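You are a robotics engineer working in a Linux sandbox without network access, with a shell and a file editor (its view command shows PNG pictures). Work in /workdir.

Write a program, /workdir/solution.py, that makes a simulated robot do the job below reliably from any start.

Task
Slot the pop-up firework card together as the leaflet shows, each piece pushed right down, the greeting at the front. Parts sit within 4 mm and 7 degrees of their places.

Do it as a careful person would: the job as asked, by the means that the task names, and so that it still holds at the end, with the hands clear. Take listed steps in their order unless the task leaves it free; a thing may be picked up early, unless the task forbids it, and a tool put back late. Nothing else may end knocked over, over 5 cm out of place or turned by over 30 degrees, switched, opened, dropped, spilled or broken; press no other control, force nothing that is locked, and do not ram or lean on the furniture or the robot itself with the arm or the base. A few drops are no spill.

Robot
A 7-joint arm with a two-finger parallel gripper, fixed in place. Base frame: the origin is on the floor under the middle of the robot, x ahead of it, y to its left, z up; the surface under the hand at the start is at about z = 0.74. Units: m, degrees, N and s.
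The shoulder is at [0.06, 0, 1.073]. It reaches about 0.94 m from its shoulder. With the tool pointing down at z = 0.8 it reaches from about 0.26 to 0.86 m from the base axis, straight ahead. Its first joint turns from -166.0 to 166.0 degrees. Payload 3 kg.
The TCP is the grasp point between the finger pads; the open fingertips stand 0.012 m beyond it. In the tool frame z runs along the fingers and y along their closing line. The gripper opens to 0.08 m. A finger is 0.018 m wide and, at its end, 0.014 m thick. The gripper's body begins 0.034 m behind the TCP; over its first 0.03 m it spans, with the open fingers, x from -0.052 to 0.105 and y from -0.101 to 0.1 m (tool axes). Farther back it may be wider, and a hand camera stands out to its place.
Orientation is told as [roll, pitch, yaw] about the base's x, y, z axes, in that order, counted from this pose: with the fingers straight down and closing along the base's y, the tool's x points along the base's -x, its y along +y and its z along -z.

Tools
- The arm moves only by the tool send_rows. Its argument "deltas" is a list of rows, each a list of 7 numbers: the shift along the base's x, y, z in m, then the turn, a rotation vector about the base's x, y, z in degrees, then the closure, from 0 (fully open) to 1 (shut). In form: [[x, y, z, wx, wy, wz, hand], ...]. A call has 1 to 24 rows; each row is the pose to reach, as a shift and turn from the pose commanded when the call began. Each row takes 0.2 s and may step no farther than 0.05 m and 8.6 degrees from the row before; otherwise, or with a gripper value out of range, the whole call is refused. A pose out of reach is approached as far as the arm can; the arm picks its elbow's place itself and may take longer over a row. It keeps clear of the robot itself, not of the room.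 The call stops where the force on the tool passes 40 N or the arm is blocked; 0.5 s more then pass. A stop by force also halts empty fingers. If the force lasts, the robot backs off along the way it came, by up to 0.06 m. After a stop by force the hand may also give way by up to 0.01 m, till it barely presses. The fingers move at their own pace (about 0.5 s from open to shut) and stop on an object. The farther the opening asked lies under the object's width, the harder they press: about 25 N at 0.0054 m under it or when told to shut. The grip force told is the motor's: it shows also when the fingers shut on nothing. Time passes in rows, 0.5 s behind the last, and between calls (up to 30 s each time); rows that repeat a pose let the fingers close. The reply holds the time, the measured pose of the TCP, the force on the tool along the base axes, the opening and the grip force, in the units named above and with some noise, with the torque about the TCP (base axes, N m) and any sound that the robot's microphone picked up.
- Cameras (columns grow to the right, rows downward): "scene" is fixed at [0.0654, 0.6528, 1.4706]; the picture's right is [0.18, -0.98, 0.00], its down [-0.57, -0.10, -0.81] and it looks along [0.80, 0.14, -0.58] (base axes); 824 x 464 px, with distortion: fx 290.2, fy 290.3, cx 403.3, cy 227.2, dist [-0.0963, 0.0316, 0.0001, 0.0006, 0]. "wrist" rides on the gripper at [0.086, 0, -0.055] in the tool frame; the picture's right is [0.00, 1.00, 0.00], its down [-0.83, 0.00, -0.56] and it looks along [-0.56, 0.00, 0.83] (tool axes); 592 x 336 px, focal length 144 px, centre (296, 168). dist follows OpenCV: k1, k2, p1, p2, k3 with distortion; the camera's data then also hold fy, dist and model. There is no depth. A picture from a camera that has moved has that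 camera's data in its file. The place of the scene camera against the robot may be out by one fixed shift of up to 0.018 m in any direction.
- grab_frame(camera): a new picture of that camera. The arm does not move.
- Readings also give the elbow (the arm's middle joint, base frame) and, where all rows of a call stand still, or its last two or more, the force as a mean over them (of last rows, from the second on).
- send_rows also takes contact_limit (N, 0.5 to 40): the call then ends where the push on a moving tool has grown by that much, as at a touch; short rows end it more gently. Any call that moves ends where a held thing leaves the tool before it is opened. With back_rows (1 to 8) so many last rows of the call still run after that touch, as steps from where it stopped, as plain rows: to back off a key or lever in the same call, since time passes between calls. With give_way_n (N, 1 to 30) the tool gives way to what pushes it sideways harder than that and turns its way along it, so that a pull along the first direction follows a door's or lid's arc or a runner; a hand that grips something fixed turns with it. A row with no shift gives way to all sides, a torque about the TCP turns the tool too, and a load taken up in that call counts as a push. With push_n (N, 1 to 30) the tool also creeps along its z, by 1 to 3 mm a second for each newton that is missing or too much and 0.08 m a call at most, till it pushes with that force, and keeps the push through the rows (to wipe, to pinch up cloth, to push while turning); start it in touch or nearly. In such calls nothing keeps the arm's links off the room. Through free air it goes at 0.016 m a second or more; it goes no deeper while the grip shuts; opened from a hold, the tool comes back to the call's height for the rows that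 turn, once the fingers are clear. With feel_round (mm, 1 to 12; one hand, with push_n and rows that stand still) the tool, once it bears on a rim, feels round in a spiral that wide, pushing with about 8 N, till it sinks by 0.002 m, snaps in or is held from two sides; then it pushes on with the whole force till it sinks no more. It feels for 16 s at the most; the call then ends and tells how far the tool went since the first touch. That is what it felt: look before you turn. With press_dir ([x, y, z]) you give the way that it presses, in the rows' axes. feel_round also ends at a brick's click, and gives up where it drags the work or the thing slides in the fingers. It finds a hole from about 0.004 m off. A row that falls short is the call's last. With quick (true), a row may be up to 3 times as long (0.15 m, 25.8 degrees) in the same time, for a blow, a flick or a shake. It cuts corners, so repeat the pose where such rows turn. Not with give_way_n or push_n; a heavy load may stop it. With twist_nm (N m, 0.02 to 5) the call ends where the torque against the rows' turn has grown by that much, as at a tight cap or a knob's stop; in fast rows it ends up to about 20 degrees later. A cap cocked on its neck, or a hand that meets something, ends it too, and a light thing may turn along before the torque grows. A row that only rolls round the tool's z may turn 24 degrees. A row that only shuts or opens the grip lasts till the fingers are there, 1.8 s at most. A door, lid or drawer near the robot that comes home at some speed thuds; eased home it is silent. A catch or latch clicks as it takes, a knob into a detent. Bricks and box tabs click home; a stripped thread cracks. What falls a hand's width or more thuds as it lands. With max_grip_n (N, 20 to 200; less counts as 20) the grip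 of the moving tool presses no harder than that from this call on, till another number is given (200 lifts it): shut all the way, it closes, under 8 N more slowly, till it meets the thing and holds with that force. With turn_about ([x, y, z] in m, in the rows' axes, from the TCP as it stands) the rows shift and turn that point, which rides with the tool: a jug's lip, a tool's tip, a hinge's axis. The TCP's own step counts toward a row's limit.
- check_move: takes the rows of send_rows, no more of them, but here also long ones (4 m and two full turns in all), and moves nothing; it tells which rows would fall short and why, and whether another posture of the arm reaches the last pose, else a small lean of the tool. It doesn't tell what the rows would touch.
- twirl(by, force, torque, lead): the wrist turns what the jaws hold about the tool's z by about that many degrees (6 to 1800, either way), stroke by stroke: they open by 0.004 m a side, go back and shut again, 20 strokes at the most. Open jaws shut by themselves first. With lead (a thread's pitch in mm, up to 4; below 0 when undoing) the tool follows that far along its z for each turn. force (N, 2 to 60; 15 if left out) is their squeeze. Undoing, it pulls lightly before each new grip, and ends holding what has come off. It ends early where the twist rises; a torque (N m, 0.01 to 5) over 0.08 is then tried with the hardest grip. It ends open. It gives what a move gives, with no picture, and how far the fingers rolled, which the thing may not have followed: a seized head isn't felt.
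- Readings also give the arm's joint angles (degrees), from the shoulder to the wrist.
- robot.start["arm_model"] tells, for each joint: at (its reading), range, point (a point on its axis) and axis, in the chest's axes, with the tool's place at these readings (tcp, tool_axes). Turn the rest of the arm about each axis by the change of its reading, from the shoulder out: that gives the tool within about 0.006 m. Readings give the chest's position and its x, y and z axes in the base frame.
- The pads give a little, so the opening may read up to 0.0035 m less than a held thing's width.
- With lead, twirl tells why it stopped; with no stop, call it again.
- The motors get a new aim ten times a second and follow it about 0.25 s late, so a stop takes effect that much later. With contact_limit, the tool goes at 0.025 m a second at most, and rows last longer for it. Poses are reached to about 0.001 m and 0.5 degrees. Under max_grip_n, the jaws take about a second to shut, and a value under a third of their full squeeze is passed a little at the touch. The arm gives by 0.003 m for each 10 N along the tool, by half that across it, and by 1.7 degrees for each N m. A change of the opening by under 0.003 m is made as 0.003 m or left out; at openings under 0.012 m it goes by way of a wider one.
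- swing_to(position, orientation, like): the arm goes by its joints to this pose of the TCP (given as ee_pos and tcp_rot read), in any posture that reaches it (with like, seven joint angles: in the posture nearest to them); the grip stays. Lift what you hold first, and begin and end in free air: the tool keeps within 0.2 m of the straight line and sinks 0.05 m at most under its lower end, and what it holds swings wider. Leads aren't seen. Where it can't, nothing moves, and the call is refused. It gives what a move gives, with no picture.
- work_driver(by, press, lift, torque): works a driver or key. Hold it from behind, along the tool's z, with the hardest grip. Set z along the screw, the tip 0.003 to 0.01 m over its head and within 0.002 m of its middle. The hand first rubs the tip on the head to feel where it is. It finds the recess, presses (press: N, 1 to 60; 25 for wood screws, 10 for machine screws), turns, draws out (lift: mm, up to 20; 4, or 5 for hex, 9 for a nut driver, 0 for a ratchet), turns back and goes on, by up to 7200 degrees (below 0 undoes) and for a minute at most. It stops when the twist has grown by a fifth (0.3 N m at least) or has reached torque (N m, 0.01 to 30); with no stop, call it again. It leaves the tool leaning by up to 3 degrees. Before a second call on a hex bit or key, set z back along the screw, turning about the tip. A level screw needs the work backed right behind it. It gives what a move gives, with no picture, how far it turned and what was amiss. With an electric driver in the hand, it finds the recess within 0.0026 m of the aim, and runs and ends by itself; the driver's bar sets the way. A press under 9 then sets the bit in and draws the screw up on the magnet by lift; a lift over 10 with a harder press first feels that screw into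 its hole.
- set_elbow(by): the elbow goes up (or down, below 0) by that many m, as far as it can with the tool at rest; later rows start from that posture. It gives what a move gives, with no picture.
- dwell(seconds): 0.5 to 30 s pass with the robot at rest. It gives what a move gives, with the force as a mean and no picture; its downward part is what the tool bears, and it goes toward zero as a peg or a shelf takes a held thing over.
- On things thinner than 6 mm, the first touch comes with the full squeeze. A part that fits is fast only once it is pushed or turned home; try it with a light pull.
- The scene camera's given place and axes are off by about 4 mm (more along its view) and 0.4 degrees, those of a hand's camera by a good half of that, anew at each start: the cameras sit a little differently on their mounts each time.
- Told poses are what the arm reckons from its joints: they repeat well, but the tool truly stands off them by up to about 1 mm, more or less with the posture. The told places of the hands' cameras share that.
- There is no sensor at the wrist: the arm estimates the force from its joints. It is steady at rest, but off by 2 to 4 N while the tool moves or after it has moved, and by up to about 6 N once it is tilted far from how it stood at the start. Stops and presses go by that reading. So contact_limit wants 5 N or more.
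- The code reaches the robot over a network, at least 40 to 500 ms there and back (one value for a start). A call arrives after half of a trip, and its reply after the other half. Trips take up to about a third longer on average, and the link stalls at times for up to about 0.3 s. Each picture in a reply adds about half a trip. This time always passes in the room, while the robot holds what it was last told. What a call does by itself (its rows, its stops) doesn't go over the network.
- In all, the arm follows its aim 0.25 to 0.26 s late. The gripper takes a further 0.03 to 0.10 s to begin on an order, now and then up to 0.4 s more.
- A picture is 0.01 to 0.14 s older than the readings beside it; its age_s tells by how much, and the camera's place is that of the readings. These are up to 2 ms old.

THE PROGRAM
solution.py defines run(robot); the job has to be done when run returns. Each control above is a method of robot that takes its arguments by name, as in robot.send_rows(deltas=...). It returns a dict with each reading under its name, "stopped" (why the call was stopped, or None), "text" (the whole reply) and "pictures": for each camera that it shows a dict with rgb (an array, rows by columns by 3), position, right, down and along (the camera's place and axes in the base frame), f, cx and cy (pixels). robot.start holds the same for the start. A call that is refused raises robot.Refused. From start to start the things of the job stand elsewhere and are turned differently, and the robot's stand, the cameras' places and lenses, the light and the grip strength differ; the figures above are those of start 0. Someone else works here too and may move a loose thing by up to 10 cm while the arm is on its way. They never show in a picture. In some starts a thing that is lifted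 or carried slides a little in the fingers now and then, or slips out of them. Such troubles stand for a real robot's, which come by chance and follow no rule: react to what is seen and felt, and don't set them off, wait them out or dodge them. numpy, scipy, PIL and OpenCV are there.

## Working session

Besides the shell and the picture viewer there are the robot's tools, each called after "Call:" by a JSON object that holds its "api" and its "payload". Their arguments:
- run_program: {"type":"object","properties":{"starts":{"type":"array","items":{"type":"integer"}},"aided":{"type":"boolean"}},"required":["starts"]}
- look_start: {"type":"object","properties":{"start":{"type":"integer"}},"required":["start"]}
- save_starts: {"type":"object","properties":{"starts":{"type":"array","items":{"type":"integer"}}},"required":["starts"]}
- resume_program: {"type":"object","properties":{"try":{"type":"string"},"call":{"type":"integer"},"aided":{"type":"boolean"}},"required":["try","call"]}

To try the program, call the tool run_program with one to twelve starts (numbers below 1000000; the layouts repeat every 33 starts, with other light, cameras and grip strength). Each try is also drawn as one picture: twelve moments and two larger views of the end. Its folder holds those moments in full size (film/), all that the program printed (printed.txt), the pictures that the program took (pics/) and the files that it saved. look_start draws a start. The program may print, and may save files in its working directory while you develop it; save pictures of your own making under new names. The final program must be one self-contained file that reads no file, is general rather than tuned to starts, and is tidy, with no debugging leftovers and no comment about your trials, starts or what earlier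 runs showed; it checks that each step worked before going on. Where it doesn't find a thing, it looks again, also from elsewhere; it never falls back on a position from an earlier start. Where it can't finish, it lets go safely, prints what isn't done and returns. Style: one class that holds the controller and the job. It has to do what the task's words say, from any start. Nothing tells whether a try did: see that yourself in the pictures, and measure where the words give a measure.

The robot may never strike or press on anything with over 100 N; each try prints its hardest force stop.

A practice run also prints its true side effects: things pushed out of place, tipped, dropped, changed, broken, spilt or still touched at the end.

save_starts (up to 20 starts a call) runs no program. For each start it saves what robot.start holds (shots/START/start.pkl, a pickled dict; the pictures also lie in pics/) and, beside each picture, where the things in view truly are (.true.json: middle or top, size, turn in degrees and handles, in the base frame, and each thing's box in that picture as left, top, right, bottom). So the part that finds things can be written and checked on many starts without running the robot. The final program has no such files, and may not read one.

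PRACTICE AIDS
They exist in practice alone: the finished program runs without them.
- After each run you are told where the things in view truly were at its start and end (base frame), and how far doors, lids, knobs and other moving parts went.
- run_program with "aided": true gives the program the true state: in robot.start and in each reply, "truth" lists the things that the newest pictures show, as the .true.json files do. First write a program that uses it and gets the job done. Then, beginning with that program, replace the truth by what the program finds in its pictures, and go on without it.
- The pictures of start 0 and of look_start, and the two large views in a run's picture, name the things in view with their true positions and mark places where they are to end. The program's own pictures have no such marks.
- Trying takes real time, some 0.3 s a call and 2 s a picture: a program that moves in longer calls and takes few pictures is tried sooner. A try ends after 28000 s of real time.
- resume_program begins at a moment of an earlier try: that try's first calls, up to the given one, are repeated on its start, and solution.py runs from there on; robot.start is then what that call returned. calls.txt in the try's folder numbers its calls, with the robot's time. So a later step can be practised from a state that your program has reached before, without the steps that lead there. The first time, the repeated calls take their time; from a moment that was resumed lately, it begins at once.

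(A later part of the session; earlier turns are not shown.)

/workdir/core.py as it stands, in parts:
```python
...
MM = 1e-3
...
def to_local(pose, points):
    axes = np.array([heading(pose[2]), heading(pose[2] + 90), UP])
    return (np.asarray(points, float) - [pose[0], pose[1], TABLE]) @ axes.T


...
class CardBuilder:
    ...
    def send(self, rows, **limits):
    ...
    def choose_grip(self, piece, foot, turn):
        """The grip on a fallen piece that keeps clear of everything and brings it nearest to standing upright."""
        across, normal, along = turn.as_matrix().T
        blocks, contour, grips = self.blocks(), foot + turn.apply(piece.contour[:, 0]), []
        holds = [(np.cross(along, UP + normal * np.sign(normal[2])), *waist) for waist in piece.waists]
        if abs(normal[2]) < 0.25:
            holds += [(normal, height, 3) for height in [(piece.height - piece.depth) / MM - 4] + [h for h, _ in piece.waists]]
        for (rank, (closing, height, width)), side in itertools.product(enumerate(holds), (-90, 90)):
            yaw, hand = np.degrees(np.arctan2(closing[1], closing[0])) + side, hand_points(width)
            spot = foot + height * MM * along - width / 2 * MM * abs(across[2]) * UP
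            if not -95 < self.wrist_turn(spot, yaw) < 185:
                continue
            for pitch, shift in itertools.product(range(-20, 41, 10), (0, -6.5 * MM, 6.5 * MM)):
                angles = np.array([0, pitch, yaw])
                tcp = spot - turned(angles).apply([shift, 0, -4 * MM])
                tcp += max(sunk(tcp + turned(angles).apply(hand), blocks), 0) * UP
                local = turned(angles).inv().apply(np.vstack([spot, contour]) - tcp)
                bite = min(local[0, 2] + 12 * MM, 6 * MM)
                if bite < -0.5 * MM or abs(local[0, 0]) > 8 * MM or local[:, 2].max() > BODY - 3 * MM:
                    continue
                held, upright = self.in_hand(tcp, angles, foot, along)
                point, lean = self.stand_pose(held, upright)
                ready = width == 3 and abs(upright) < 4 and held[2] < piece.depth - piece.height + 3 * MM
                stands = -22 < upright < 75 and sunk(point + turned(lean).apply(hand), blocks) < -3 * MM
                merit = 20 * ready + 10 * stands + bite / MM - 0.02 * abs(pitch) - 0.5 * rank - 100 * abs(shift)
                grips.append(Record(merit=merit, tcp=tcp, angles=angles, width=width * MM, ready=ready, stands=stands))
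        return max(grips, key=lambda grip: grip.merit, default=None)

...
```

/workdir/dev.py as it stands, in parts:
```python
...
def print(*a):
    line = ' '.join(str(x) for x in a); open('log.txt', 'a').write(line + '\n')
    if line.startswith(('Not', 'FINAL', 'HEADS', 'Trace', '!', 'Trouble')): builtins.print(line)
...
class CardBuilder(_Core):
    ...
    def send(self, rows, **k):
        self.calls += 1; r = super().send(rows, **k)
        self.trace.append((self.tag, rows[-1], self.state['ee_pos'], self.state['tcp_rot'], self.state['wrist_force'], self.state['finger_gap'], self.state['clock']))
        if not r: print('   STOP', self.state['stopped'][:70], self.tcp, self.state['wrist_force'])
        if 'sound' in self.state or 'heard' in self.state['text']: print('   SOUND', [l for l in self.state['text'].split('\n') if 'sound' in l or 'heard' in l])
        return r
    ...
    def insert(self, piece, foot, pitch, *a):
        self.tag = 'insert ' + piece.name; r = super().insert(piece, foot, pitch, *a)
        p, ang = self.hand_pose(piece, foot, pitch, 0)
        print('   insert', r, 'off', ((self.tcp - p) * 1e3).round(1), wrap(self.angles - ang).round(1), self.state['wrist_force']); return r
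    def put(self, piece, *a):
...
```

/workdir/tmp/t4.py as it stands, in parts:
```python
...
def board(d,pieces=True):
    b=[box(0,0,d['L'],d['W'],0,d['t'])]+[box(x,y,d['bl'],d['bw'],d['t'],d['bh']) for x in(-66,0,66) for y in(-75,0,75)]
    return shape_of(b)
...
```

```bash
cd /workdir && grep -E '^!|Trouble|STOP|loose' runs/027_start9/log.txt | cut -c1-150 | head -150; grep -E "insert|CARD" runs/027_start9/log.txt | cut -c1-150
```

```text
Trouble: dropped short pink  at [ 87. -95. 204.].
   loose 0.5076280832290649 [0.418 0.396 0.75 ]
! seek v4 short pink  0.51 [ 87. -94.  42.] yaw -3 roll 0 tilt 1 err [-0. -0.  1.] 0
!  grip w3 pitch 0 ready 1 stands 0 merit 24.4
Trouble: dropped short yello at [ 207. -101.  206.].
   loose 0.4517952139536121 [0.452 0.366 0.74 ]
   loose 0.5563860535621643 [0.452 0.366 0.741]
! seek v16 short yello 0.56 [131. -97.  33.] yaw 0 roll 0 tilt 0 err [ 0. -0.  1.] 1
!  grip w3 pitch 0 ready 1 stands 0 merit 24.4
Trouble: dropped short teal  at [181. -99. 205.].
   loose 0.7457786798477173 [0.438 0.384 0.751]
   loose 0.7390609383583069 [0.438 0.384 0.751]
! seek v28 short teal  0.74 [ 95. -64.  11.] yaw 25 roll 0 tilt 90 err [1. 0. 1.] 90
!  grip w22 pitch 0 ready 0 stands 0 merit 1.2
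   STOP stopped in row 9: the force on the tool changed by as much as was aske [0.439 0.39  0.761] [-0.4, 2.6, 4.5]
   loose 0.7570536136627197 [0.225 0.596 0.743]
! seek v32 short teal  0.76 [-190.  -89.    1.] yaw 0 roll 0 tilt 89 err [-0.  0.  0.] 90
!  grip w35 pitch 0 ready 0 stands 0 merit 1.5
   STOP stopped in row 9: the force on the tool changed by as much as was aske [0.196 0.56  0.752] [1.1, 1.4, 3.3]
   loose 0.7616140246391296 [0.225 0.595 0.743]
! seek v36 short teal  0.76 [-190.  -89.    1.] yaw 0 roll 0 tilt 90 err [ 0. -1.  0.] 90
!  grip w35 pitch 0 ready 0 stands 0 merit 1.5
   loose 0.7487865686416626 [0.225 0.596 0.743]
! seek v40 short teal  0.75 [-190.  -89.    1.] yaw 0 roll 0 tilt 90 err [ 0. -0.  0.] 90
!  grip w35 pitch 0 ready 0 stands 0 merit 1.5
   STOP stopped in row 8: the force on the tool changed by as much as was aske [0.196 0.56  0.752] [-1.2, 0.9, 3.7]
   loose 0.7555950284004211 [0.225 0.596 0.743]
! seek v44 short teal  0.76 [-190.  -89.    1.] yaw 0 roll 0 tilt 90 err [ 0. -0.  0.] 90
!  grip w35 pitch 0 ready 0 stands 0 merit 1.5
   STOP stopped in row 9: the force on the tool changed by as much as was aske [0.196 0.559 0.752] [0.1, -0.1, 1.8]
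   loose 0.7476833462715149 [0.225 0.596 0.743]
! seek v48 short teal  0.75 [-190.  -88.    1.] yaw 0 roll 0 tilt 90 err [0. 0. 0.] 90
!  grip w35 pitch 0 ready 0 stands 0 merit 1.5
   loose 0.744638979434967 [0.225 0.596 0.743]
! seek v52 short teal  0.74 [-190.  -88.    1.] yaw 0 roll 0 tilt 90 err [ 1. -0.  0.] 90
!  grip w35 pitch 0 ready 0 stands 0 merit 1.5
   STOP stopped in row 8: the force on the tool changed by as much as was aske [0.197 0.559 0.753] [1.2, -0.2, 2.2]
   loose 0.7559757828712463 [0.225 0.596 0.743]
! seek v56 short teal  0.76 [-190.  -89.    1.] yaw 0 roll 0 tilt 90 err [ 0. -0.  0.] 90
!  grip w35 pitch 0 ready 0 stands 0 merit 1.5
   STOP stopped in row 9: the force on the tool changed by as much as was aske [0.196 0.559 0.752] [-1.6, 1.5, 2.5]
   loose 0.7487237453460693 [0.225 0.596 0.743]
! seek v60 short teal  0.75 [-190.  -88.    1.] yaw 0 roll 0 tilt 90 err [ 0. -1.  0.] 90
!  grip w35 pitch 0 ready 0 stands 0 merit 1.5
   loose 0.7539977431297302 [0.225 0.598 0.743]
! seek v64 short teal  0.75 [-191.  -87.    1.] yaw 0 roll 0 tilt 90 err [ 1. -1.  0.] 90
!  grip w35 pitch 0 ready 0 stands 0 merit 1.5
   loose 0.74909508228302 [0.225 0.595 0.743]
! seek v68 short teal  0.75 [-189.  -89.    1.] yaw 0 roll 0 tilt 90 err [ 0. -0.  0.] 90
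!  grip w35 pitch 0 ready 0 stands 0 merit 1.5
   STOP stopped in row 8: the force on the tool changed by as much as was aske [0.197 0.559 0.752] [-0.7, 0.5, 3.8]
   STOP stopped in row 3: the force on the tool changed by as much as was aske [0.197 0.56  0.792] [2.2, 1.3, 3.1]
   loose 0.757049024105072 [0.225 0.596 0.743]
! seek v72 short teal  0.76 [-190.  -88.    1.] yaw 0 roll 0 tilt 90 err [ 0. -1.  0.] 90
!  grip w35 pitch 0 ready 0 stands 0 merit 1.5
   loose 0.7530007362365723 [0.226 0.596 0.743]
! seek v76 short teal  0.75 [-190.  -88.    1.] yaw -1 roll 0 tilt 90 err [-0.  0.  0.] 90
!  grip w35 pitch 0 ready 0 stands 0 merit 1.5
   STOP stopped in row 9: the force on the tool changed by as much as was aske [0.196 0.56  0.752] [-1.1, -1.5, 3.3]
   loose 0.7521211504936218 [0.226 0.595 0.743]
! seek v80 short teal  0.75 [-189.  -88.    1.] yaw -1 roll 0 tilt 90 err [-0. -0.  0.] 90
!  grip w35 pitch 0 ready 0 stands 0 merit 1.5
   STOP stopped in row 9: the force on the tool changed by as much as was aske [0.197 0.559 0.752] [-0.5, 0.5, 3.0]
   loose 0.7533465623855591 [0.225 0.596 0.743]
! seek v84 short teal  0.75 [-190.  -88.    1.] yaw 0 roll 0 tilt 90 err [ 1. -0.  0.] 90
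!  grip w35 pitch 0 ready 0 stands 0 merit 1.5
   STOP stopped in row 8: the force on the tool changed by as much as was aske [0.197 0.56  0.752] [-1.5, 0.1, 3.2]
   loose 0.7536486983299255 [0.225 0.596 0.743]
! seek v88 short teal  0.75 [-190.  -88.    1.] yaw 0 roll 0 tilt 90 err [-0. -0.  0.] 90
!  grip w35 pitch 0 ready 0 stands 0 merit 1.5
   STOP stopped in row 9: the force on the tool changed by as much as was aske [0.197 0.559 0.752] [-1.8, 1.4, 3.5]
! FAILED short teal cut-out
Trouble: dropped medium yell at [227. -78. 141.].
   loose 0.3911972641944885 [0.539 0.322 0.766]
! seek v95 medium yell 0.39 [226. -75.  71.] yaw -2 roll 1 tilt 4 err [ 1. -1. -0.] 6
!  grip w3 pitch 0 ready 1 stands 1 merit 34.5
Trouble: dropped medium teal at [-66.  -0. 126.].
   loose 0.48942330479621887 [0.361 0.562 0.783]
! seek v105 medium teal 0.49 [-104.   -0.   28.] yaw -17 roll 69 tilt 109 err [-0.  1.  1.] 110
!  grip w7 pitch -20 ready 0 stands 0 merit 5.6
   STOP stopped in row 4: the force on the tool changed by as much as was aske [0.212 0.58  0.76 ] [-1.2, 0.9, 2.0]
   loose 0.36531734466552734 [0.237 0.611 0.774]
! seek v109 medium teal 0.37 [-189.  -79.   17.] yaw 1 roll -3 tilt 112 err [-5. -8. -0.] 83
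!  grip w7 pitch 0 ready 0 stands 0 merit 6.0
   STOP stopped in row 4: the force on the tool changed by as much as was aske [0.212 0.58  0.776] [-0.4, 0.4, 1.7]
   STOP stopped in row 6: the force on the tool changed by as much as was aske [0.212 0.581 0.773] [-1.3, -0.2, 2.1]
   loose 0.36318305134773254 [0.237 0.611 0.773]
! seek v113 medium teal 0.36 [-190.  -79.   16.] yaw 0 roll 4 tilt 112 err [-5. -7. -1.] 83
!  grip w7 pitch 0 ready 0 stands 0 merit 6.0
   STOP stopped in row 5: the force on the tool changed by as much as was aske [0.212 0.58  0.768] [-0.1, 0.8, 2.5]
   loose 0.3950253427028656 [0.253 0.622 0.761]
! seek v117 medium teal 0.40 [-191.  -63.   19.] yaw -9 roll -3 tilt 92 err [ 0. -0.  2.] 83
!  grip w7 pitch -20 ready 0 stands 1 merit 15.6
   STOP stopped in row 3: the force on the tool changed by as much as was aske [0.251 0.527 0.795] [0.1, 1.0, 1.8]
   loose 0.42940953373908997 [0.277 0.512 0.767]
   loose 0.39657455682754517 [0.34  0.458 0.771]
! seek v125 medium teal 0.40 [-58. -94.  27.] yaw -53 roll 82 tilt 94 err [-4.  2.  3.] 85
!  grip w3 pitch -10 ready 0 stands 0 merit 4.3
   loose 0.3817794919013977 [0.243 0.608 0.769]
! seek v129 medium teal 0.38 [-191.  -78.   14.] yaw -7 roll -6 tilt 109 err [-5. -5. -2.] 88
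!  grip w7 pitch 0 ready 0 stands 0 merit 6.0
   STOP stopped in row 5: the force on the tool changed by as much as was aske [0.212 0.58  0.765] [0.9, -0.1, 2.5]
   loose 0.38385674357414246 [0.243 0.608 0.769]
! seek v133 medium teal 0.38 [-190.  -78.   15.] yaw -8 roll 5 tilt 108 err [-3. -2. -1.] 88
!  grip w7 pitch 0 ready 0 stands 0 merit 6.0
   STOP stopped in row 5: the force on the tool changed by as much as was aske [0.212 0.58  0.765] [-2.4, 1.1, 3.0]
   STOP stopped in row 3: the force on the tool changed by as much as was aske [0.212 0.58  0.765] [-1.3, 1.8, 4.0]
   loose 0.36913979053497314 [0.242 0.606 0.77 ]
! seek v137 medium teal 0.37 [-190.  -80.   16.] yaw -9 roll -2 tilt 108 err [-2. -1. -1.] 86
!  grip w7 pitch 0 ready 0 stands 0 merit 6.0
   STOP stopped in row 5: the force on the tool changed by as much as was aske [0.212 0.58  0.764] [1.0, 0.7, 1.8]
   STOP stopped in row 4: the force on the tool changed by as much as was aske [0.212 0.58  0.764] [0.3, 2.1, 1.7]
Trouble: dropped medium pink at [ -1. -20. 126.].
   loose 0.7209330201148987 [0.402 0.514 0.753]
! seek v142 medium pink 0.72 [  0. -56.  23.] yaw -1 roll -3 tilt 77 err [ 0. -0.  1.] 75
!  grip w7 pitch -10 ready 0 stands 1 merit 15.2
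   STOP stopped in row 5: the force on the tool changed by as much as was aske [0.248 0.529 0.798] [-1.3, 0.7, 2.1]
   loose 0.7306016683578491 [0.271 0.518 0.744]
! seek v146 medium pink 0.73 [-150.  -93.    6.] yaw -86 roll -2 tilt 86 err [-0. -0.  1.] 85
!  grip w7 pitch 0 ready 0 stands 0 merit 6.0
   loose 0.7470396757125854 [0.24  0.614 0.749]
! seek v150 medium pink 0.75 [-186.  -78.    9.] yaw 2 roll -2 tilt 90 err [ 1. -0.  1.] 90
!  grip w7 pitch -20 ready 0 stands 1 merit 15.6
   STOP stopped in row 4: the force on the tool changed by as much as was aske [0.212 0.574 0.76 ] [0.2, 1.0, 3.8]
   loose 0.7621005177497864 [0.248 0.515 0.751]
   loose 0.7556865811347961 [0.249 0.515 0.752]
! seek v158 medium pink 0.76 [ -75. -104.   12.] yaw -87 roll 4 tilt 90 err [ 0. -0.  2.] 90
!  grip w22 pitch -10 ready 0 stands 0 merit 4.1
   loose 0.8001722693443298 [0.241 0.618 0.745]
! seek v162 medium pink 0.80 [-190.  -75.    7.] yaw 0 roll 0 tilt 88 err [ 0. -0.  1.] 88
!  grip w7 pitch -20 ready 0 stands 1 merit 14.9
   STOP stopped in row 7: the force on the tool changed by as much as was aske [0.215 0.585 0.759] [1.2, 2.1, 2.1]
   loose 0.7362410426139832 [0.24  0.51  0.751]
! seek v166 medium pink 0.74 [ -80. -106.   12.] yaw -78 roll -2 tilt 89 err [ 0. -0.  2.] 90
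!  grip w22 pitch 0 ready 0 stands 0 merit 4.3
   loose 0.8023636937141418 [0.241 0.617 0.746]
! seek v170 medium pink 0.80 [-189.  -76.    5.] yaw 0 roll 3 tilt 90 err [ 1. -0.  1.] 90
!  grip w7 pitch -20 ready 0 stands 1 merit 13.9
   STOP stopped in row 8: the force on the tool changed by as much as was aske [0.215 0.583 0.757] [-0.2, 1.3, 1.8]
   loose 0.48731112480163574 [0.253 0.527 0.741]
! seek v174 medium pink 0.49 [-123.  -95.   45.] yaw -85 roll 1 tilt 1 err [-0. -0.  0.] 1
!  grip w3 pitch 0 ready 1 stands 1 merit 34.5
   loose 0.7219919562339783 [0.204 0.536 0.743]
! seek v181 medium teal 0.72 [-167.  -72.    1.] yaw -1 roll 0 tilt 89 err [ 1. -0.  0.] 90
!  grip w7 pitch 0 ready 0 stands 0 merit 1.5
   STOP stopped in row 6: the force on the tool changed by as much as was aske [0.234 0.573 0.755] [1.2, 0.5, 2.8]
   loose 0.6926296949386597 [0.206 0.535 0.743]
! seek v185 medium teal 0.69 [-166.  -72.    1.] yaw 0 roll 0 tilt 90 err [0. 0. 0.] 90
!  grip w7 pitch 0 ready 0 stands 0 merit 1.5
   STOP stopped in row 7: the force on the tool changed by as much as was aske [0.235 0.573 0.755] [0.2, 0.9, 0.8]
   insert True off [-0.1  0.1  0.4] [-0.1 -0.1  0.1] [0.7, 1.4, 3.9]
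   CARD -40,1/0 -1,0/0 40,0/0 | -2,+0/5 
   insert True off [ 0.6 -0.1  1.2] [ 0.  -0.2  0. ] [-0.7, 2.5, 1.6]
   CARD -40,1/0 0,1/0 40,0/0 | -3,+1/5 -1,+1/0 
   insert True off [ 0.1  1.1 -3.1] [0.3 0.2 0. ] [1.3, 1.1, 3.2]
   CARD -41,0/0 -1,0/0 40,0/0 | +0,+2/5 -1,-0/0 +4,+1/5 
   insert True off [0.4 0.2 0.5] [ 0.  -0.2 -0.2] [-0.7, 0.9, 3.6]
   CARD -40,1/0 -1,1/0 40,0/0 | +1,+2/5 -1,+0/0 +4,+1/5 -1,-2/4 
```

View /workdir/runs/027_start9/film.png

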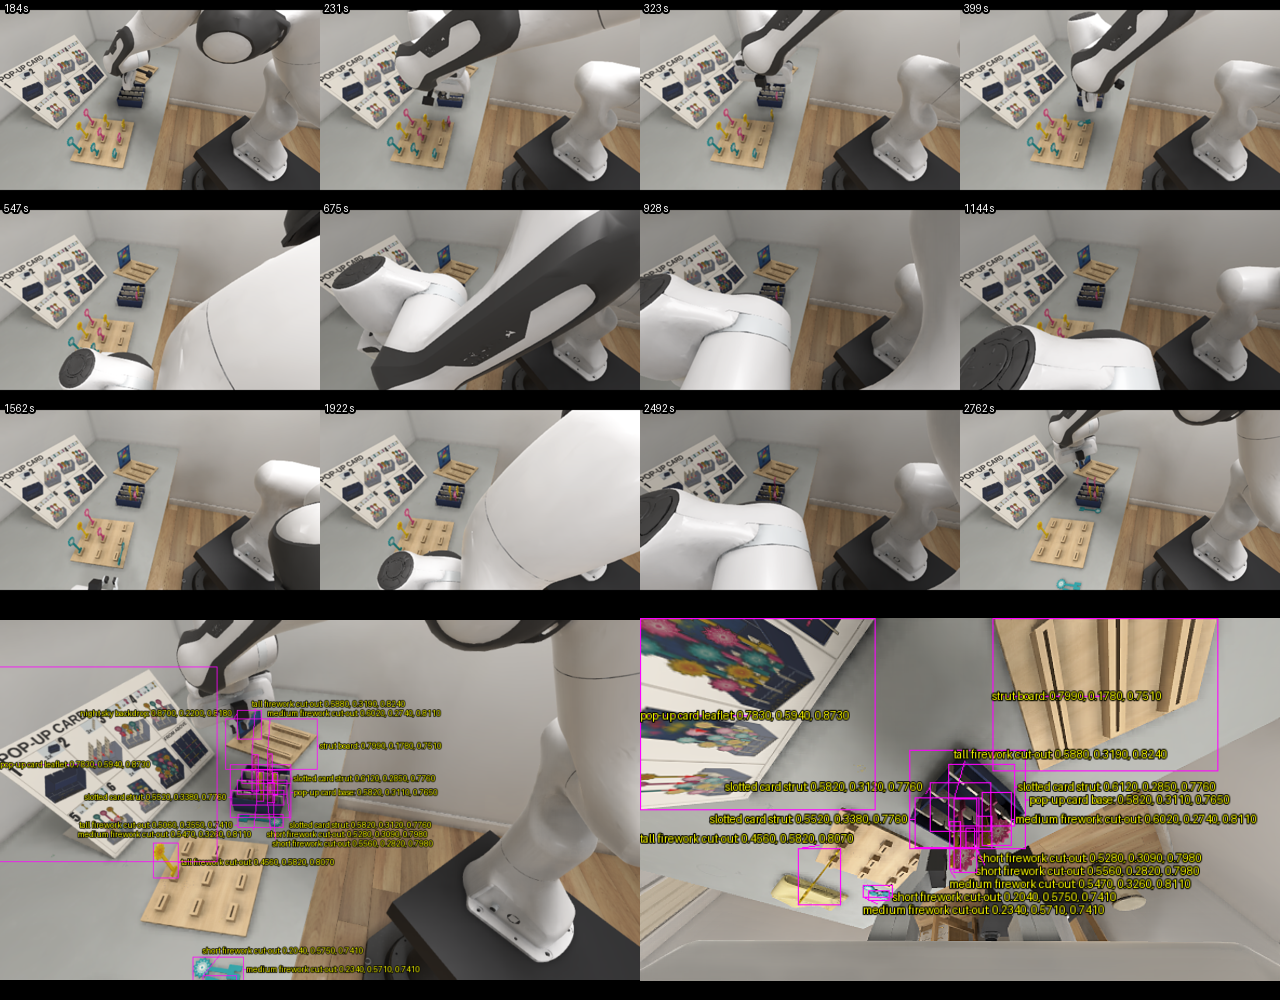

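```bash
cd /workdir && tail -12 runs/027_start9/log.txt | cut -c1-120; python3 - <<'EOF'
s=open('core.py').read()
s=s.replace("(0, -6.5 * MM, 6.5 * MM)","np.array([0, -4, 4, -6.5, 6.5]) * MM")
s=s.replace("abs(local[0, 0]) > 8 * MM","abs(local[0, 0]) > 7.5 * MM")
open('core.py','w').write(s)
d=open('dev.py').read()
d=d.replace("self.calls += 1; r = super().send(rows, **k)",'''self.calls += 1
        try: r = super().send(rows, **k)
        except LookupError: print('! slip at call', self.calls + self.n, self.tag, (to_local(self.board.pose, self.tcp) * 1e3).round()); raise''')
d=d.replace('''        print('   insert', r, 'off', ((self.tcp - p) * 1e3).round(1),''','''        print('   insert', r, 'off', ((to_local(self.base.pose, self.tcp) - to_local(self.base.pose, p)) * 1e3).round(1),''')
open('dev.py','w').write(d)
EOF
cat core.py dev.py > solution.py
```

```text
  track v216 base True 0.85 [ 0.29 -0.04 -0.04] (array([ 0.3, -0.1]), -0.1)
  track v217 base True 0.89 [-0.11  0.34  0.06] (array([0.2, 0.2]), -0.1)
   slide [-0.17  0.04  0.14]
Trouble: dropped tall pink c at [266. -47. 170.].
   loose 0.34487515687942505 [0.597 0.324 0.769]
   loose 0.3432340919971466 [0.597 0.324 0.769]
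   loose 0.3387342095375061 [0.596 0.324 0.771]
   loose 0.3481462597846985 [0.596 0.324 0.77 ]
   loose 0.3428272604942322 [0.591 0.323 0.768]
   loose 0.341780424118042 [0.597 0.324 0.771]
Not finished: the tall pink cut-out fell and is nowhere to be seen.
cpu 87.553488196
```

Call:
{"api": "run_program", "payload": {"starts": [5,11,6,13,15,16,17,18], "aided": true}}

```text
start 5: the program ran to its end; ended at 849 s after 588 calls; force stops 0; side effects: none; picture: runs/028_start5/film.png
truly, at the start (base frame, m): pop-up card base middle [0.702, 0.354, 0.765], turned 170.0 degrees; slotted card strut middle [0.815, 0.199, 0.763], turned 23.0 degrees; slotted card strut middle [0.838, 0.143, 0.763], turned 23.0 degrees; slotted card strut middle [0.861, 0.088, 0.763], turned 23.0 degrees; short firework cut-out middle [0.449, 0.457, 0.781], turned -37.0 degrees; short firework cut-out middle [0.502, 0.417, 0.781], turned -37.0 degrees; short firework cut-out middle [0.397, 0.497, 0.781], turned -37.0 degrees; medium firework cut-out middle [0.547, 0.477, 0.794], turned -37.0 degrees; medium firework cut-out middle [0.442, 0.557, 0.794], turned -37.0 degrees; medium firework cut-out middle [0.495, 0.517, 0.794], turned -37.0 degrees; tall firework cut-out middle [0.489, 0.618, 0.807], turned -37.0 degrees; tall firework cut-out middle [0.594, 0.538, 0.807], turned -37.0 degrees; tall firework cut-out middle [0.541, 0.578, 0.807], turned -37.0 degrees; night sky backdrop middle [0.951, 0.191, 0.818], turned -67.0 degrees
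truly, at the end (base frame, m): pop-up card base middle [0.688, 0.36, 0.765], turned -37.0 degrees; slotted card strut middle [0.656, 0.384, 0.776], turned 53.0 degrees; slotted card strut middle [0.687, 0.36, 0.776], turned 53.0 degrees; slotted card strut middle [0.72, 0.336, 0.776], turned 53.0 degrees; short firework cut-out middle [0.631, 0.354, 0.798], turned -37.0 degrees; short firework cut-out middle [0.664, 0.329, 0.798], turned -37.0 degrees; short firework cut-out middle [0.696, 0.305, 0.798], turned -37.0 degrees; medium firework cut-out middle [0.65, 0.371, 0.811], turned -37.0 degrees; medium firework cut-out middle [0.68, 0.35, 0.811], turned -37.0 degrees; medium firework cut-out middle [0.712, 0.326, 0.811], turned -36.0 degrees; tall firework cut-out middle [0.66, 0.397, 0.824], turned -37.0 degrees; tall firework cut-out middle [0.699, 0.368, 0.824], turned -37.0 degrees; tall firework cut-out middle [0.731, 0.349, 0.824], turned -37.0 degrees; night sky backdrop middle [0.71, 0.391, 0.835], turned -37.0 degrees; cut-out board middle [0.493, 0.517, 0.751], turned -37.0 degrees; strut board middle [0.874, 0.159, 0.751], turned -66.0 degrees
HEADS 0.58(-3.6,+2.4) 0.51(-0.3,+3.8) 0.57(+0.7,+1.4) 0.80(+5.4,+0.7) 0.61(+0.5,+1.3) 0.58(+0.4,+2.5) 0.74(-7.7,+0.4) 0.74(+9.4,+2.8) 0.86(+1.9,+10.0) 0.00(-0.0,+0.0)
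FINAL -41,0/0 -1,-1/0 39,0/0 | -3,-0/4 -1,-0/0 -1,+0/0 +2,-1/5 -1,+0/1 -1,+0/0 -5,-0/5 +3,+0/5 +0,+4/5 bd -2,-1/0

start 11: the program ran to its end; ended at 256 s after 154 calls; force stops 0; side effects: none; picture: runs/028_start11/film.png
truly, at the start (base frame, m): pop-up card base middle [0.609, 0.26, 0.765], turned -128.0 degrees; slotted card strut middle [0.703, 0.114, 0.763], turned 33.0 degrees; slotted card strut middle [0.735, 0.063, 0.763], turned 33.0 degrees; slotted card strut middle [0.768, 0.013, 0.763], turned 33.0 degrees; short firework cut-out middle [0.368, 0.396, 0.781], turned -42.0 degrees; short firework cut-out middle [0.417, 0.351, 0.781], turned -42.0 degrees; short firework cut-out middle [0.319, 0.44, 0.781], turned -42.0 degrees; medium firework cut-out middle [0.467, 0.407, 0.794], turned -42.0 degrees; medium firework cut-out middle [0.369, 0.496, 0.794], turned -42.0 degrees; medium firework cut-out middle [0.418, 0.451, 0.794], turned -42.0 degrees; tall firework cut-out middle [0.421, 0.553, 0.807], turned -42.0 degrees; tall firework cut-out middle [0.519, 0.464, 0.807], turned -42.0 degrees; tall firework cut-out middle [0.47, 0.508, 0.807], turned -42.0 degrees; night sky backdrop middle [0.838, 0.129, 0.818], turned -57.0 degrees; cut-out board middle [0.418, 0.451, 0.751], turned -42.0 degrees; yellow baby t-shirt middle [0.214, 0.725, 0.748], its own corners (two of the hem, then the upper outer ends) [[0.108, 0.695, 0.742], [0.112, 0.69, 0.755], [0.118, 0.796, 0.745], [0.122, 0.808, 0.749]], the middle of its top edge [0.215, 0.615, 0.761], 32% lying open
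truly, at the end (base frame, m): pop-up card base middle [0.612, 0.262, 0.765], turned -41.0 degrees; slotted card strut middle [0.581, 0.288, 0.776], turned 49.0 degrees; slotted card strut middle [0.611, 0.262, 0.787], turned 48.0 degrees; slotted card strut middle [0.768, 0.013, 0.763], turned 33.0 degrees; short firework cut-out middle [0.368, 0.396, 0.781], turned -42.0 degrees; short firework cut-out middle [0.417, 0.351, 0.781], turned -42.0 degrees; short firework cut-out middle [0.319, 0.44, 0.781], turned -42.0 degrees; medium firework cut-out middle [0.467, 0.407, 0.794], turned -42.0 degrees; medium firework cut-out middle [0.369, 0.496, 0.794], turned -42.0 degrees; medium firework cut-out middle [0.418, 0.451, 0.794], turned -42.0 degrees; tall firework cut-out middle [0.421, 0.553, 0.807], turned -42.0 degrees; tall firework cut-out middle [0.519, 0.464, 0.807], turned -42.0 degrees; tall firework cut-out middle [0.47, 0.508, 0.807], turned -42.0 degrees; night sky backdrop middle [0.838, 0.13, 0.818], turned -57.0 degrees; strut board middle [0.769, 0.085, 0.751], turned -57.0 degrees; pop-up card leaflet middle [0.831, 0.462, 0.873], turned -52.0 degrees
! slip at call 98 put middle strut [273. -14. 205.]
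Trouble: the middle strut slipped out of the fingers.
Not finished: the middle strut fell and is nowhere to be seen.

start 6: the program ran to its end; ended at 767 s after 620 calls; force stops 0; side effects: none; picture: runs/028_start6/film.png
truly, at the start (base frame, m): pop-up card base middle [0.57, 0.3, 0.765], turned 146.0 degrees; slotted card strut middle [0.68, 0.161, 0.763], turned 33.0 degrees; slotted card strut middle [0.713, 0.111, 0.763], turned 33.0 degrees; slotted card strut middle [0.746, 0.061, 0.763], turned 33.0 degrees; short firework cut-out middle [0.316, 0.445, 0.781], turned -38.0 degrees; short firework cut-out middle [0.368, 0.405, 0.781], turned -38.0 degrees; short firework cut-out middle [0.264, 0.486, 0.781], turned -38.0 degrees; medium firework cut-out middle [0.414, 0.464, 0.794], turned -38.0 degrees; medium firework cut-out middle [0.31, 0.545, 0.794], turned -38.0 degrees; medium firework cut-out middle [0.362, 0.504, 0.794], turned -38.0 degrees; tall firework cut-out middle [0.358, 0.606, 0.807], turned -38.0 degrees; tall firework cut-out middle [0.462, 0.524, 0.807], turned -38.0 degrees; tall firework cut-out middle [0.41, 0.565, 0.807], turned -38.0 degrees; night sky backdrop middle [0.815, 0.178, 0.818], turned -57.0 degrees; cut-out board middle [0.362, 0.504, 0.751], turned -38.0 degrees; pop-up card leaflet middle [0.792, 0.538, 0.873], turned -57.0 degrees
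truly, at the end (base frame, m): pop-up card base middle [0.57, 0.3, 0.765], turned -38.0 degrees; slotted card strut middle [0.538, 0.325, 0.776], turned 52.0 degrees; slotted card strut middle [0.57, 0.3, 0.776], turned 52.0 degrees; slotted card strut middle [0.601, 0.276, 0.776], turned 52.0 degrees; short firework cut-out middle [0.514, 0.294, 0.798], turned -38.0 degrees; short firework cut-out middle [0.545, 0.27, 0.798], turned -38.0 degrees; short firework cut-out middle [0.577, 0.245, 0.798], turned -38.0 degrees; medium firework cut-out middle [0.531, 0.317, 0.811], turned -38.0 degrees; medium firework cut-out middle [0.559, 0.292, 0.811], turned -38.0 degrees; medium firework cut-out middle [0.59, 0.267, 0.811], turned -38.0 degrees; tall firework cut-out middle [0.542, 0.338, 0.824], turned -38.0 degrees; tall firework cut-out middle [0.574, 0.314, 0.824], turned -38.0 degrees; tall firework cut-out middle [0.606, 0.289, 0.824], turned -38.0 degrees; night sky backdrop middle [0.594, 0.331, 0.835], turned -38.0 degrees; strut board middle [0.745, 0.133, 0.751], turned -57.0 degrees; cut-out board middle [0.362, 0.504, 0.751], turned -38.0 degrees
! slip at call 459 put tall yellow cut-out [166.  31. 272.]
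Trouble: the tall yellow cut-out slipped out of the fingers.
! seek v66 tall yellow 0.46 [175.  41.  15.] yaw -58 roll -85 tilt 87 err [-0. -0. -0.] 86
!  grip w7 pitch -10 ready 0 stands 0 merit 5.4
! seek v70 tall yellow 0.41 [-191.  -63.   15.] yaw 82 roll -85 tilt 85 err [-1. -1.  0.] 86
!  grip w7 pitch -20 ready 0 stands 1 merit 15.6
! seek v74 tall yellow 0.63 [-126.  -95.   58.] yaw -2 roll 0 tilt 0 err [-0. -1.  0.] 0
!  grip w3 pitch 0 ready 1 stands 1 merit 34.5
HEADS 0.50(-0.6,+1.9) 0.50(-0.6,+2.9) 0.52(+0.3,+0.7) 0.66(-0.1,+5.5) 0.60(-5.4,+1.5) 0.49(-3.6,+0.0) 0.77(-7.8,+1.2) 0.82(-9.4,+1.6) 0.79(-8.7,+0.7) 0.00(-0.0,+0.0)
FINAL -40,0/0 1,0/0 40,0/0 | +1,-0/0 -0,-0/0 +0,-0/0 -0,+2/5 -3,-0/5 -3,-1/5 -5,-1/5 -5,+0/5 -4,+0/5 bd +1,+0/0

start 13: the program ran to its end; ended at 773 s after 583 calls; force stops 0; side effects: none; picture: runs/028_start13/film.png
truly, at the start (base frame, m): pop-up card base middle [0.713, -0.049, 0.765], turned 10.0 degrees; slotted card strut middle [0.726, -0.255, 0.763], turned -6.0 degrees; slotted card strut middle [0.72, -0.315, 0.763], turned -6.0 degrees; slotted card strut middle [0.715, -0.374, 0.763], turned -6.0 degrees; short firework cut-out middle [0.69, 0.176, 0.781], turned -90.0 degrees; short firework cut-out middle [0.691, 0.11, 0.781], turned -90.0 degrees; short firework cut-out middle [0.69, 0.242, 0.781], turned -90.0 degrees; medium firework cut-out middle [0.766, 0.11, 0.794], turned -90.0 degrees; medium firework cut-out middle [0.765, 0.242, 0.794], turned -90.0 degrees; medium firework cut-out middle [0.765, 0.176, 0.794], turned -90.0 degrees; tall firework cut-out middle [0.842, 0.243, 0.807], turned -90.0 degrees; tall firework cut-out middle [0.843, 0.111, 0.807], turned -90.0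 degrees; tall firework cut-out middle [0.842, 0.177, 0.807], turned -90.0 degrees; night sky backdrop middle [0.842, -0.326, 0.818], turned -96.0 degrees
truly, at the end (base frame, m): pop-up card base middle [0.717, -0.071, 0.765], turned -89.0 degrees; slotted card strut middle [0.717, -0.031, 0.776], turned 1.0 degrees; slotted card strut middle [0.718, -0.071, 0.776], turned 1.0 degrees; slotted card strut middle [0.718, -0.111, 0.776], turned 1.0 degrees; short firework cut-out middle [0.678, -0.031, 0.798], turned -89.0 degrees; short firework cut-out middle [0.679, -0.071, 0.798], turned -89.0 degrees; short firework cut-out middle [0.679, -0.111, 0.798], turned -89.0 degrees; medium firework cut-out middle [0.704, -0.03, 0.811], turned -89.0 degrees; medium firework cut-out middle [0.702, -0.071, 0.811], turned -89.0 degrees; medium firework cut-out middle [0.708, -0.111, 0.811], turned -89.0 degrees; tall firework cut-out middle [0.726, -0.029, 0.824], turned -89.0 degrees; tall firework cut-out middle [0.731, -0.07, 0.824], turned -89.0 degrees; tall firework cut-out middle [0.729, -0.111, 0.824], turned -89.0 degrees; night sky backdrop middle [0.757, -0.07, 0.835], turned -89.0 degrees; strut board middle [0.759, -0.317, 0.751], turned -95.0 degrees; cut-out board middle [0.765, 0.177, 0.751], turned -89.0 degrees
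HEADS 0.44(-0.6,+2.5) 0.45(+0.4,+4.0) 0.53(+1.5,+2.3) 0.76(+1.0,+1.3) 0.52(+0.3,-3.8) 0.55(+0.9,+7.2) 0.76(-0.7,-5.4) 0.70(+0.2,+1.4) 0.93(-0.3,-3.4) 0.00(-0.0,+0.0)
FINAL -39,-1/0 1,0/0 41,-1/0 | +0,-1/0 +0,-0/0 +0,-1/0 -0,-1/0 +1,-3/5 +1,+2/5 -1,-5/5 +0,-0/0 +1,-3/3 bd +0,-0/0

start 15: the program ran to its end; ended at 284 s after 160 calls; force stops 0; side effects: none; picture: runs/028_start15/film.png
truly, at the start (base frame, m): pop-up card base middle [0.577, 0.272, 0.765], turned 80.0 degrees; slotted card strut middle [0.719, 0.174, 0.763], turned 48.0 degrees; slotted card strut middle [0.764, 0.134, 0.763], turned 48.0 degrees; slotted card strut middle [0.809, 0.094, 0.763], turned 48.0 degrees; short firework cut-out middle [0.381, 0.456, 0.781], turned -47.0 degrees; short firework cut-out middle [0.426, 0.408, 0.781], turned -47.0 degrees; short firework cut-out middle [0.336, 0.504, 0.781], turned -47.0 degrees; medium firework cut-out middle [0.481, 0.46, 0.794], turned -47.0 degrees; medium firework cut-out middle [0.39, 0.556, 0.794], turned -47.0 degrees; medium firework cut-out middle [0.436, 0.508, 0.794], turned -47.0 degrees; tall firework cut-out middle [0.446, 0.609, 0.807], turned -47.0 degrees; tall firework cut-out middle [0.537, 0.513, 0.807], turned -47.0 degrees; tall firework cut-out middle [0.491, 0.561, 0.807], turned -47.0 degrees; night sky backdrop middle [0.846, 0.225, 0.818], turned -42.0 degrees; cut-out board middle [0.436, 0.508, 0.751], turned -47.0 degrees
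truly, at the end (base frame, m): pop-up card base middle [0.577, 0.272, 0.765], turned -46.0 degrees; slotted card strut middle [0.549, 0.301, 0.776], turned 44.0 degrees; slotted card strut middle [0.765, 0.133, 0.763], turned 48.0 degrees; slotted card strut middle [0.81, 0.093, 0.763], turned 48.0 degrees; short firework cut-out middle [0.381, 0.456, 0.781], turned -47.0 degrees; short firework cut-out middle [0.426, 0.408, 0.781], turned -47.0 degrees; short firework cut-out middle [0.336, 0.504, 0.781], turned -47.0 degrees; medium firework cut-out middle [0.481, 0.46, 0.794], turned -47.0 degrees; medium firework cut-out middle [0.39, 0.556, 0.794], turned -47.0 degrees; medium firework cut-out middle [0.436, 0.508, 0.794], turned -47.0 degrees; tall firework cut-out middle [0.446, 0.609, 0.807], turned -47.0 degrees; tall firework cut-out middle [0.537, 0.513, 0.807], turned -47.0 degrees; tall firework cut-out middle [0.491, 0.561, 0.807], turned -47.0 degrees; night sky backdrop middle [0.846, 0.224, 0.818], turned -42.0 degrees; pop-up card leaflet middle [0.769, 0.573, 0.873], turned -46.0 degrees; strut board middle [0.792, 0.162, 0.751], turned -42.0 degrees
! slip at call 105 take middle strut [499. -20.  70.]
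Trouble: the middle strut slipped out of the fingers.
Not finished: the middle strut fell and is nowhere to be seen.

start 16: the program ran to its end; ended at 229 s after 149 calls; force stops 0; side effects: none; picture: runs/028_start16/film.png
truly, at the start (base frame, m): pop-up card base middle [0.58, 0.392, 0.765], turned 37.0 degrees; slotted card strut middle [0.694, 0.229, 0.763], turned 45.0 degrees; slotted card strut middle [0.736, 0.187, 0.763], turned 45.0 degrees; slotted card strut middle [0.778, 0.144, 0.763], turned 45.0 degrees; short firework cut-out middle [0.332, 0.495, 0.781], turned -45.0 degrees; short firework cut-out middle [0.379, 0.448, 0.781], turned -45.0 degrees; short firework cut-out middle [0.286, 0.542, 0.781], turned -45.0 degrees; medium firework cut-out middle [0.432, 0.501, 0.794], turned -45.0 degrees; medium firework cut-out middle [0.339, 0.595, 0.794], turned -45.0 degrees; medium firework cut-out middle [0.385, 0.548, 0.794], turned -45.0 degrees; tall firework cut-out middle [0.393, 0.649, 0.807], turned -45.0 degrees; tall firework cut-out middle [0.486, 0.556, 0.807], turned -45.0 degrees; tall firework cut-out middle [0.44, 0.602, 0.807], turned -45.0 degrees; night sky backdrop middle [0.823, 0.273, 0.818], turned -45.0 degrees; cut-out board middle [0.385, 0.548, 0.751], turned -45.0 degrees
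truly, at the end (base frame, m): pop-up card base middle [0.584, 0.388, 0.765], turned -46.0 degrees; slotted card strut middle [0.556, 0.417, 0.776], turned 44.0 degrees; slotted card strut middle [0.668, 0.227, 0.763], turned 44.0 degrees; slotted card strut middle [0.778, 0.144, 0.763], turned 45.0 degrees; short firework cut-out middle [0.332, 0.495, 0.781], turned -45.0 degrees; short firework cut-out middle [0.379, 0.448, 0.781], turned -45.0 degrees; short firework cut-out middle [0.286, 0.542, 0.781], turned -45.0 degrees; medium firework cut-out middle [0.432, 0.501, 0.794], turned -45.0 degrees; medium firework cut-out middle [0.339, 0.595, 0.794], turned -45.0 degrees; medium firework cut-out middle [0.385, 0.548, 0.794], turned -45.0 degrees; tall firework cut-out middle [0.393, 0.649, 0.807], turned -45.0 degrees; tall firework cut-out middle [0.486, 0.556, 0.807], turned -45.0 degrees; tall firework cut-out middle [0.44, 0.602, 0.807], turned -45.0 degrees; night sky backdrop middle [0.823, 0.273, 0.818], turned -45.0 degrees; pop-up card leaflet middle [0.721, 0.632, 0.873], turned -51.0 degrees; strut board middle [0.764, 0.215, 0.751], turned -45.0 degrees
! slip at call 92 put middle strut [426. -24. 188.]
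Trouble: the middle strut slipped out of the fingers.
Not finished: the middle strut fell and is nowhere to be seen.

start 17: the program ran to its end; ended at 750 s after 531 calls; force stops 0; side effects: none; picture: runs/028_start17/film.png
truly, at the start (base frame, m): pop-up card base middle [0.473, 0.362, 0.765], turned 152.0 degrees; slotted card strut middle [0.655, 0.213, 0.763], turned 63.0 degrees; slotted card strut middle [0.708, 0.185, 0.763], turned 63.0 degrees; slotted card strut middle [0.761, 0.157, 0.763], turned 63.0 degrees; short firework cut-out middle [0.295, 0.535, 0.781], turned -38.0 degrees; short firework cut-out middle [0.347, 0.494, 0.781], turned -38.0 degrees; short firework cut-out middle [0.244, 0.576, 0.781], turned -38.0 degrees; medium firework cut-out middle [0.394, 0.553, 0.794], turned -38.0 degrees; medium firework cut-out middle [0.29, 0.635, 0.794], turned -38.0 degrees; medium firework cut-out middle [0.342, 0.594, 0.794], turned -38.0 degrees; tall firework cut-out middle [0.337, 0.695, 0.807], turned -38.0 degrees; tall firework cut-out middle [0.441, 0.614, 0.807], turned -38.0 degrees; tall firework cut-out middle [0.389, 0.654, 0.807], turned -38.0 degrees; night sky backdrop middle [0.764, 0.294, 0.818], turned -27.0 degrees; cut-out board middle [0.342, 0.594, 0.751], turned -38.0 degrees
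truly, at the end (base frame, m): pop-up card base middle [0.473, 0.363, 0.765], turned -39.0 degrees; slotted card strut middle [0.442, 0.388, 0.776], turned 52.0 degrees; slotted card strut middle [0.473, 0.363, 0.776], turned 52.0 degrees; slotted card strut middle [0.504, 0.338, 0.776], turned 51.0 degrees; short firework cut-out middle [0.418, 0.357, 0.798], turned -38.0 degrees; short firework cut-out middle [0.447, 0.334, 0.798], turned -38.0 degrees; short firework cut-out middle [0.479, 0.308, 0.798], turned -39.0 degrees; medium firework cut-out middle [0.433, 0.377, 0.811], turned -38.0 degrees; medium firework cut-out middle [0.467, 0.35, 0.811], turned -38.0 degrees; medium firework cut-out middle [0.496, 0.327, 0.811], turned -39.0 degrees; tall firework cut-out middle [0.446, 0.4, 0.824], turned -38.0 degrees; tall firework cut-out middle [0.477, 0.376, 0.824], turned -38.0 degrees; tall firework cut-out middle [0.515, 0.351, 0.824], turned -39.0 degrees; night sky backdrop middle [0.497, 0.393, 0.835], turned -39.0 degrees; cut-out board middle [0.341, 0.593, 0.751], turned -38.0 degrees; strut board middle [0.725, 0.221, 0.751], turned -28.0 degrees
HEADS 0.57(+0.4,+1.1) 0.54(-4.0,+1.5) 0.59(+0.6,+0.5) 0.80(+0.6,+0.2) 0.63(+6.2,+1.0) 0.66(+0.4,+0.6) 0.75(-7.7,+1.0) 0.80(-9.0,+1.4) 0.84(-0.3,+8.6) 0.00(-0.0,+0.0)
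FINAL -40,0/0 -1,0/0 39,0/0 | +0,-0/0 -3,+0/5 -1,+0/0 -1,-1/0 +3,-1/5 -0,-0/1 -5,-1/5 -6,-0/5 -0,+4/5 bd -1,-0/0

start 18: the program ran to its end; ended at 1008 s after 708 calls; force stops 0; side effects: none; picture: runs/028_start18/film.png
truly, at the start (base frame, m): pop-up card base middle [0.637, 0.406, 0.765], turned 88.0 degrees; slotted card strut middle [0.71, 0.231, 0.763], turned 48.0 degrees; slotted card strut middle [0.755, 0.191, 0.763], turned 48.0 degrees; slotted card strut middle [0.8, 0.151, 0.763], turned 48.0 degrees; short firework cut-out middle [0.356, 0.543, 0.781], turned -45.0 degrees; short firework cut-out middle [0.403, 0.496, 0.781], turned -45.0 degrees; short firework cut-out middle [0.31, 0.589, 0.781], turned -45.0 degrees; medium firework cut-out middle [0.456, 0.549, 0.794], turned -45.0 degrees; medium firework cut-out middle [0.363, 0.642, 0.794], turned -45.0 degrees; medium firework cut-out middle [0.409, 0.596, 0.794], turned -45.0 degrees; tall firework cut-out middle [0.417, 0.697, 0.807], turned -45.0 degrees; tall firework cut-out middle [0.51, 0.603, 0.807], turned -45.0 degrees; tall firework cut-out middle [0.464, 0.65, 0.807], turned -45.0 degrees; night sky backdrop middle [0.837, 0.283, 0.818], turned -42.0 degrees; cut-out board middle [0.409, 0.596, 0.751], turned -45.0 degrees
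truly, at the end (base frame, m): pop-up card base middle [0.636, 0.405, 0.765], turned -45.0 degrees; slotted card strut middle [0.608, 0.434, 0.776], turned 45.0 degrees; slotted card strut middle [0.636, 0.406, 0.776], turned 45.0 degrees; slotted card strut middle [0.664, 0.377, 0.776], turned 45.0 degrees; short firework cut-out middle [0.58, 0.407, 0.798], turned -45.0 degrees; short firework cut-out middle [0.608, 0.378, 0.798], turned -46.0 degrees; short firework cut-out middle [0.636, 0.35, 0.798], turned -45.0 degrees; medium firework cut-out middle [0.598, 0.425, 0.811], turned -45.0 degrees; medium firework cut-out middle [0.624, 0.399, 0.811], turned -45.0 degrees; medium firework cut-out middle [0.652, 0.37, 0.811], turned -45.0 degrees; tall firework cut-out middle [0.614, 0.441, 0.824], turned -45.0 degrees; tall firework cut-out middle [0.642, 0.417, 0.824], turned -45.0 degrees; tall firework cut-out middle [0.67, 0.39, 0.824], turned 135.0 degrees; night sky backdrop middle [0.663, 0.433, 0.835], turned -45.0 degrees; strut board middle [0.781, 0.221, 0.751], turned -41.0 degrees; pop-up card leaflet middle [0.876, 0.563, 0.873], turned -52.0 degrees
! slip at call 447 put tall yellow cut-out [ 87.  55. 272.]
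Trouble: the tall yellow cut-out slipped out of the fingers.
! seek v68 tall yellow 0.47 [17. 54. 24.] yaw -89 roll 6 tilt 87 err [ 0. -1.  0.] 86
!  grip w35 pitch -10 ready 0 stands 0 merit 4.9
! seek v72 tall yellow 0.43 [-190.  -62.   14.] yaw -70 roll -86 tilt 86 err [-0. -1. -1.] 86
!  grip w7 pitch -20 ready 0 stands 1 merit 15.6
! seek v80 tall yellow 0.82 [-130. -161.    1.] yaw -4 roll 0 tilt 90 err [-0. -1.  0.] 90
!  grip w7 pitch -20 ready 0 stands 1 merit 9.9
! slip at call 560 grip [-132. -176.  198.]
Trouble: the tall yellow cut-out slipped out of the fingers.
! seek v84 tall yellow 0.83 [-130. -161.    1.] yaw -4 roll 0 tilt 90 err [-0. -1.  0.] 90
!  grip w7 pitch -20 ready 0 stands 1 merit 9.9
! seek v88 tall yellow 0.53 [-126.  -96.   58.] yaw 89 roll 0 tilt 0 err [ 0. -1. -0.] 0
!  grip w3 pitch 0 ready 1 stands 1 merit 34.5
HEADS 0.55(-0.8,+1.6) 0.56(-0.4,+2.2) 0.57(-0.1,+0.7) 0.84(-0.7,-0.0) 0.63(-6.3,+2.8) 0.51(-4.5,+0.5) 0.79(+0.4,-6.5) 0.84(-6.7,+0.9) 0.75(-8.6,+0.8) 0.00(-0.0,+0.0)
FINAL -40,0/0 -1,1/0 40,0/0 | -1,+0/0 -0,+0/0 -1,+0/0 -1,-0/1 -4,+0/5 -4,-0/5 -1,-3/5 -4,-0/4 -5,+1/5 bd -1,-0/0
```

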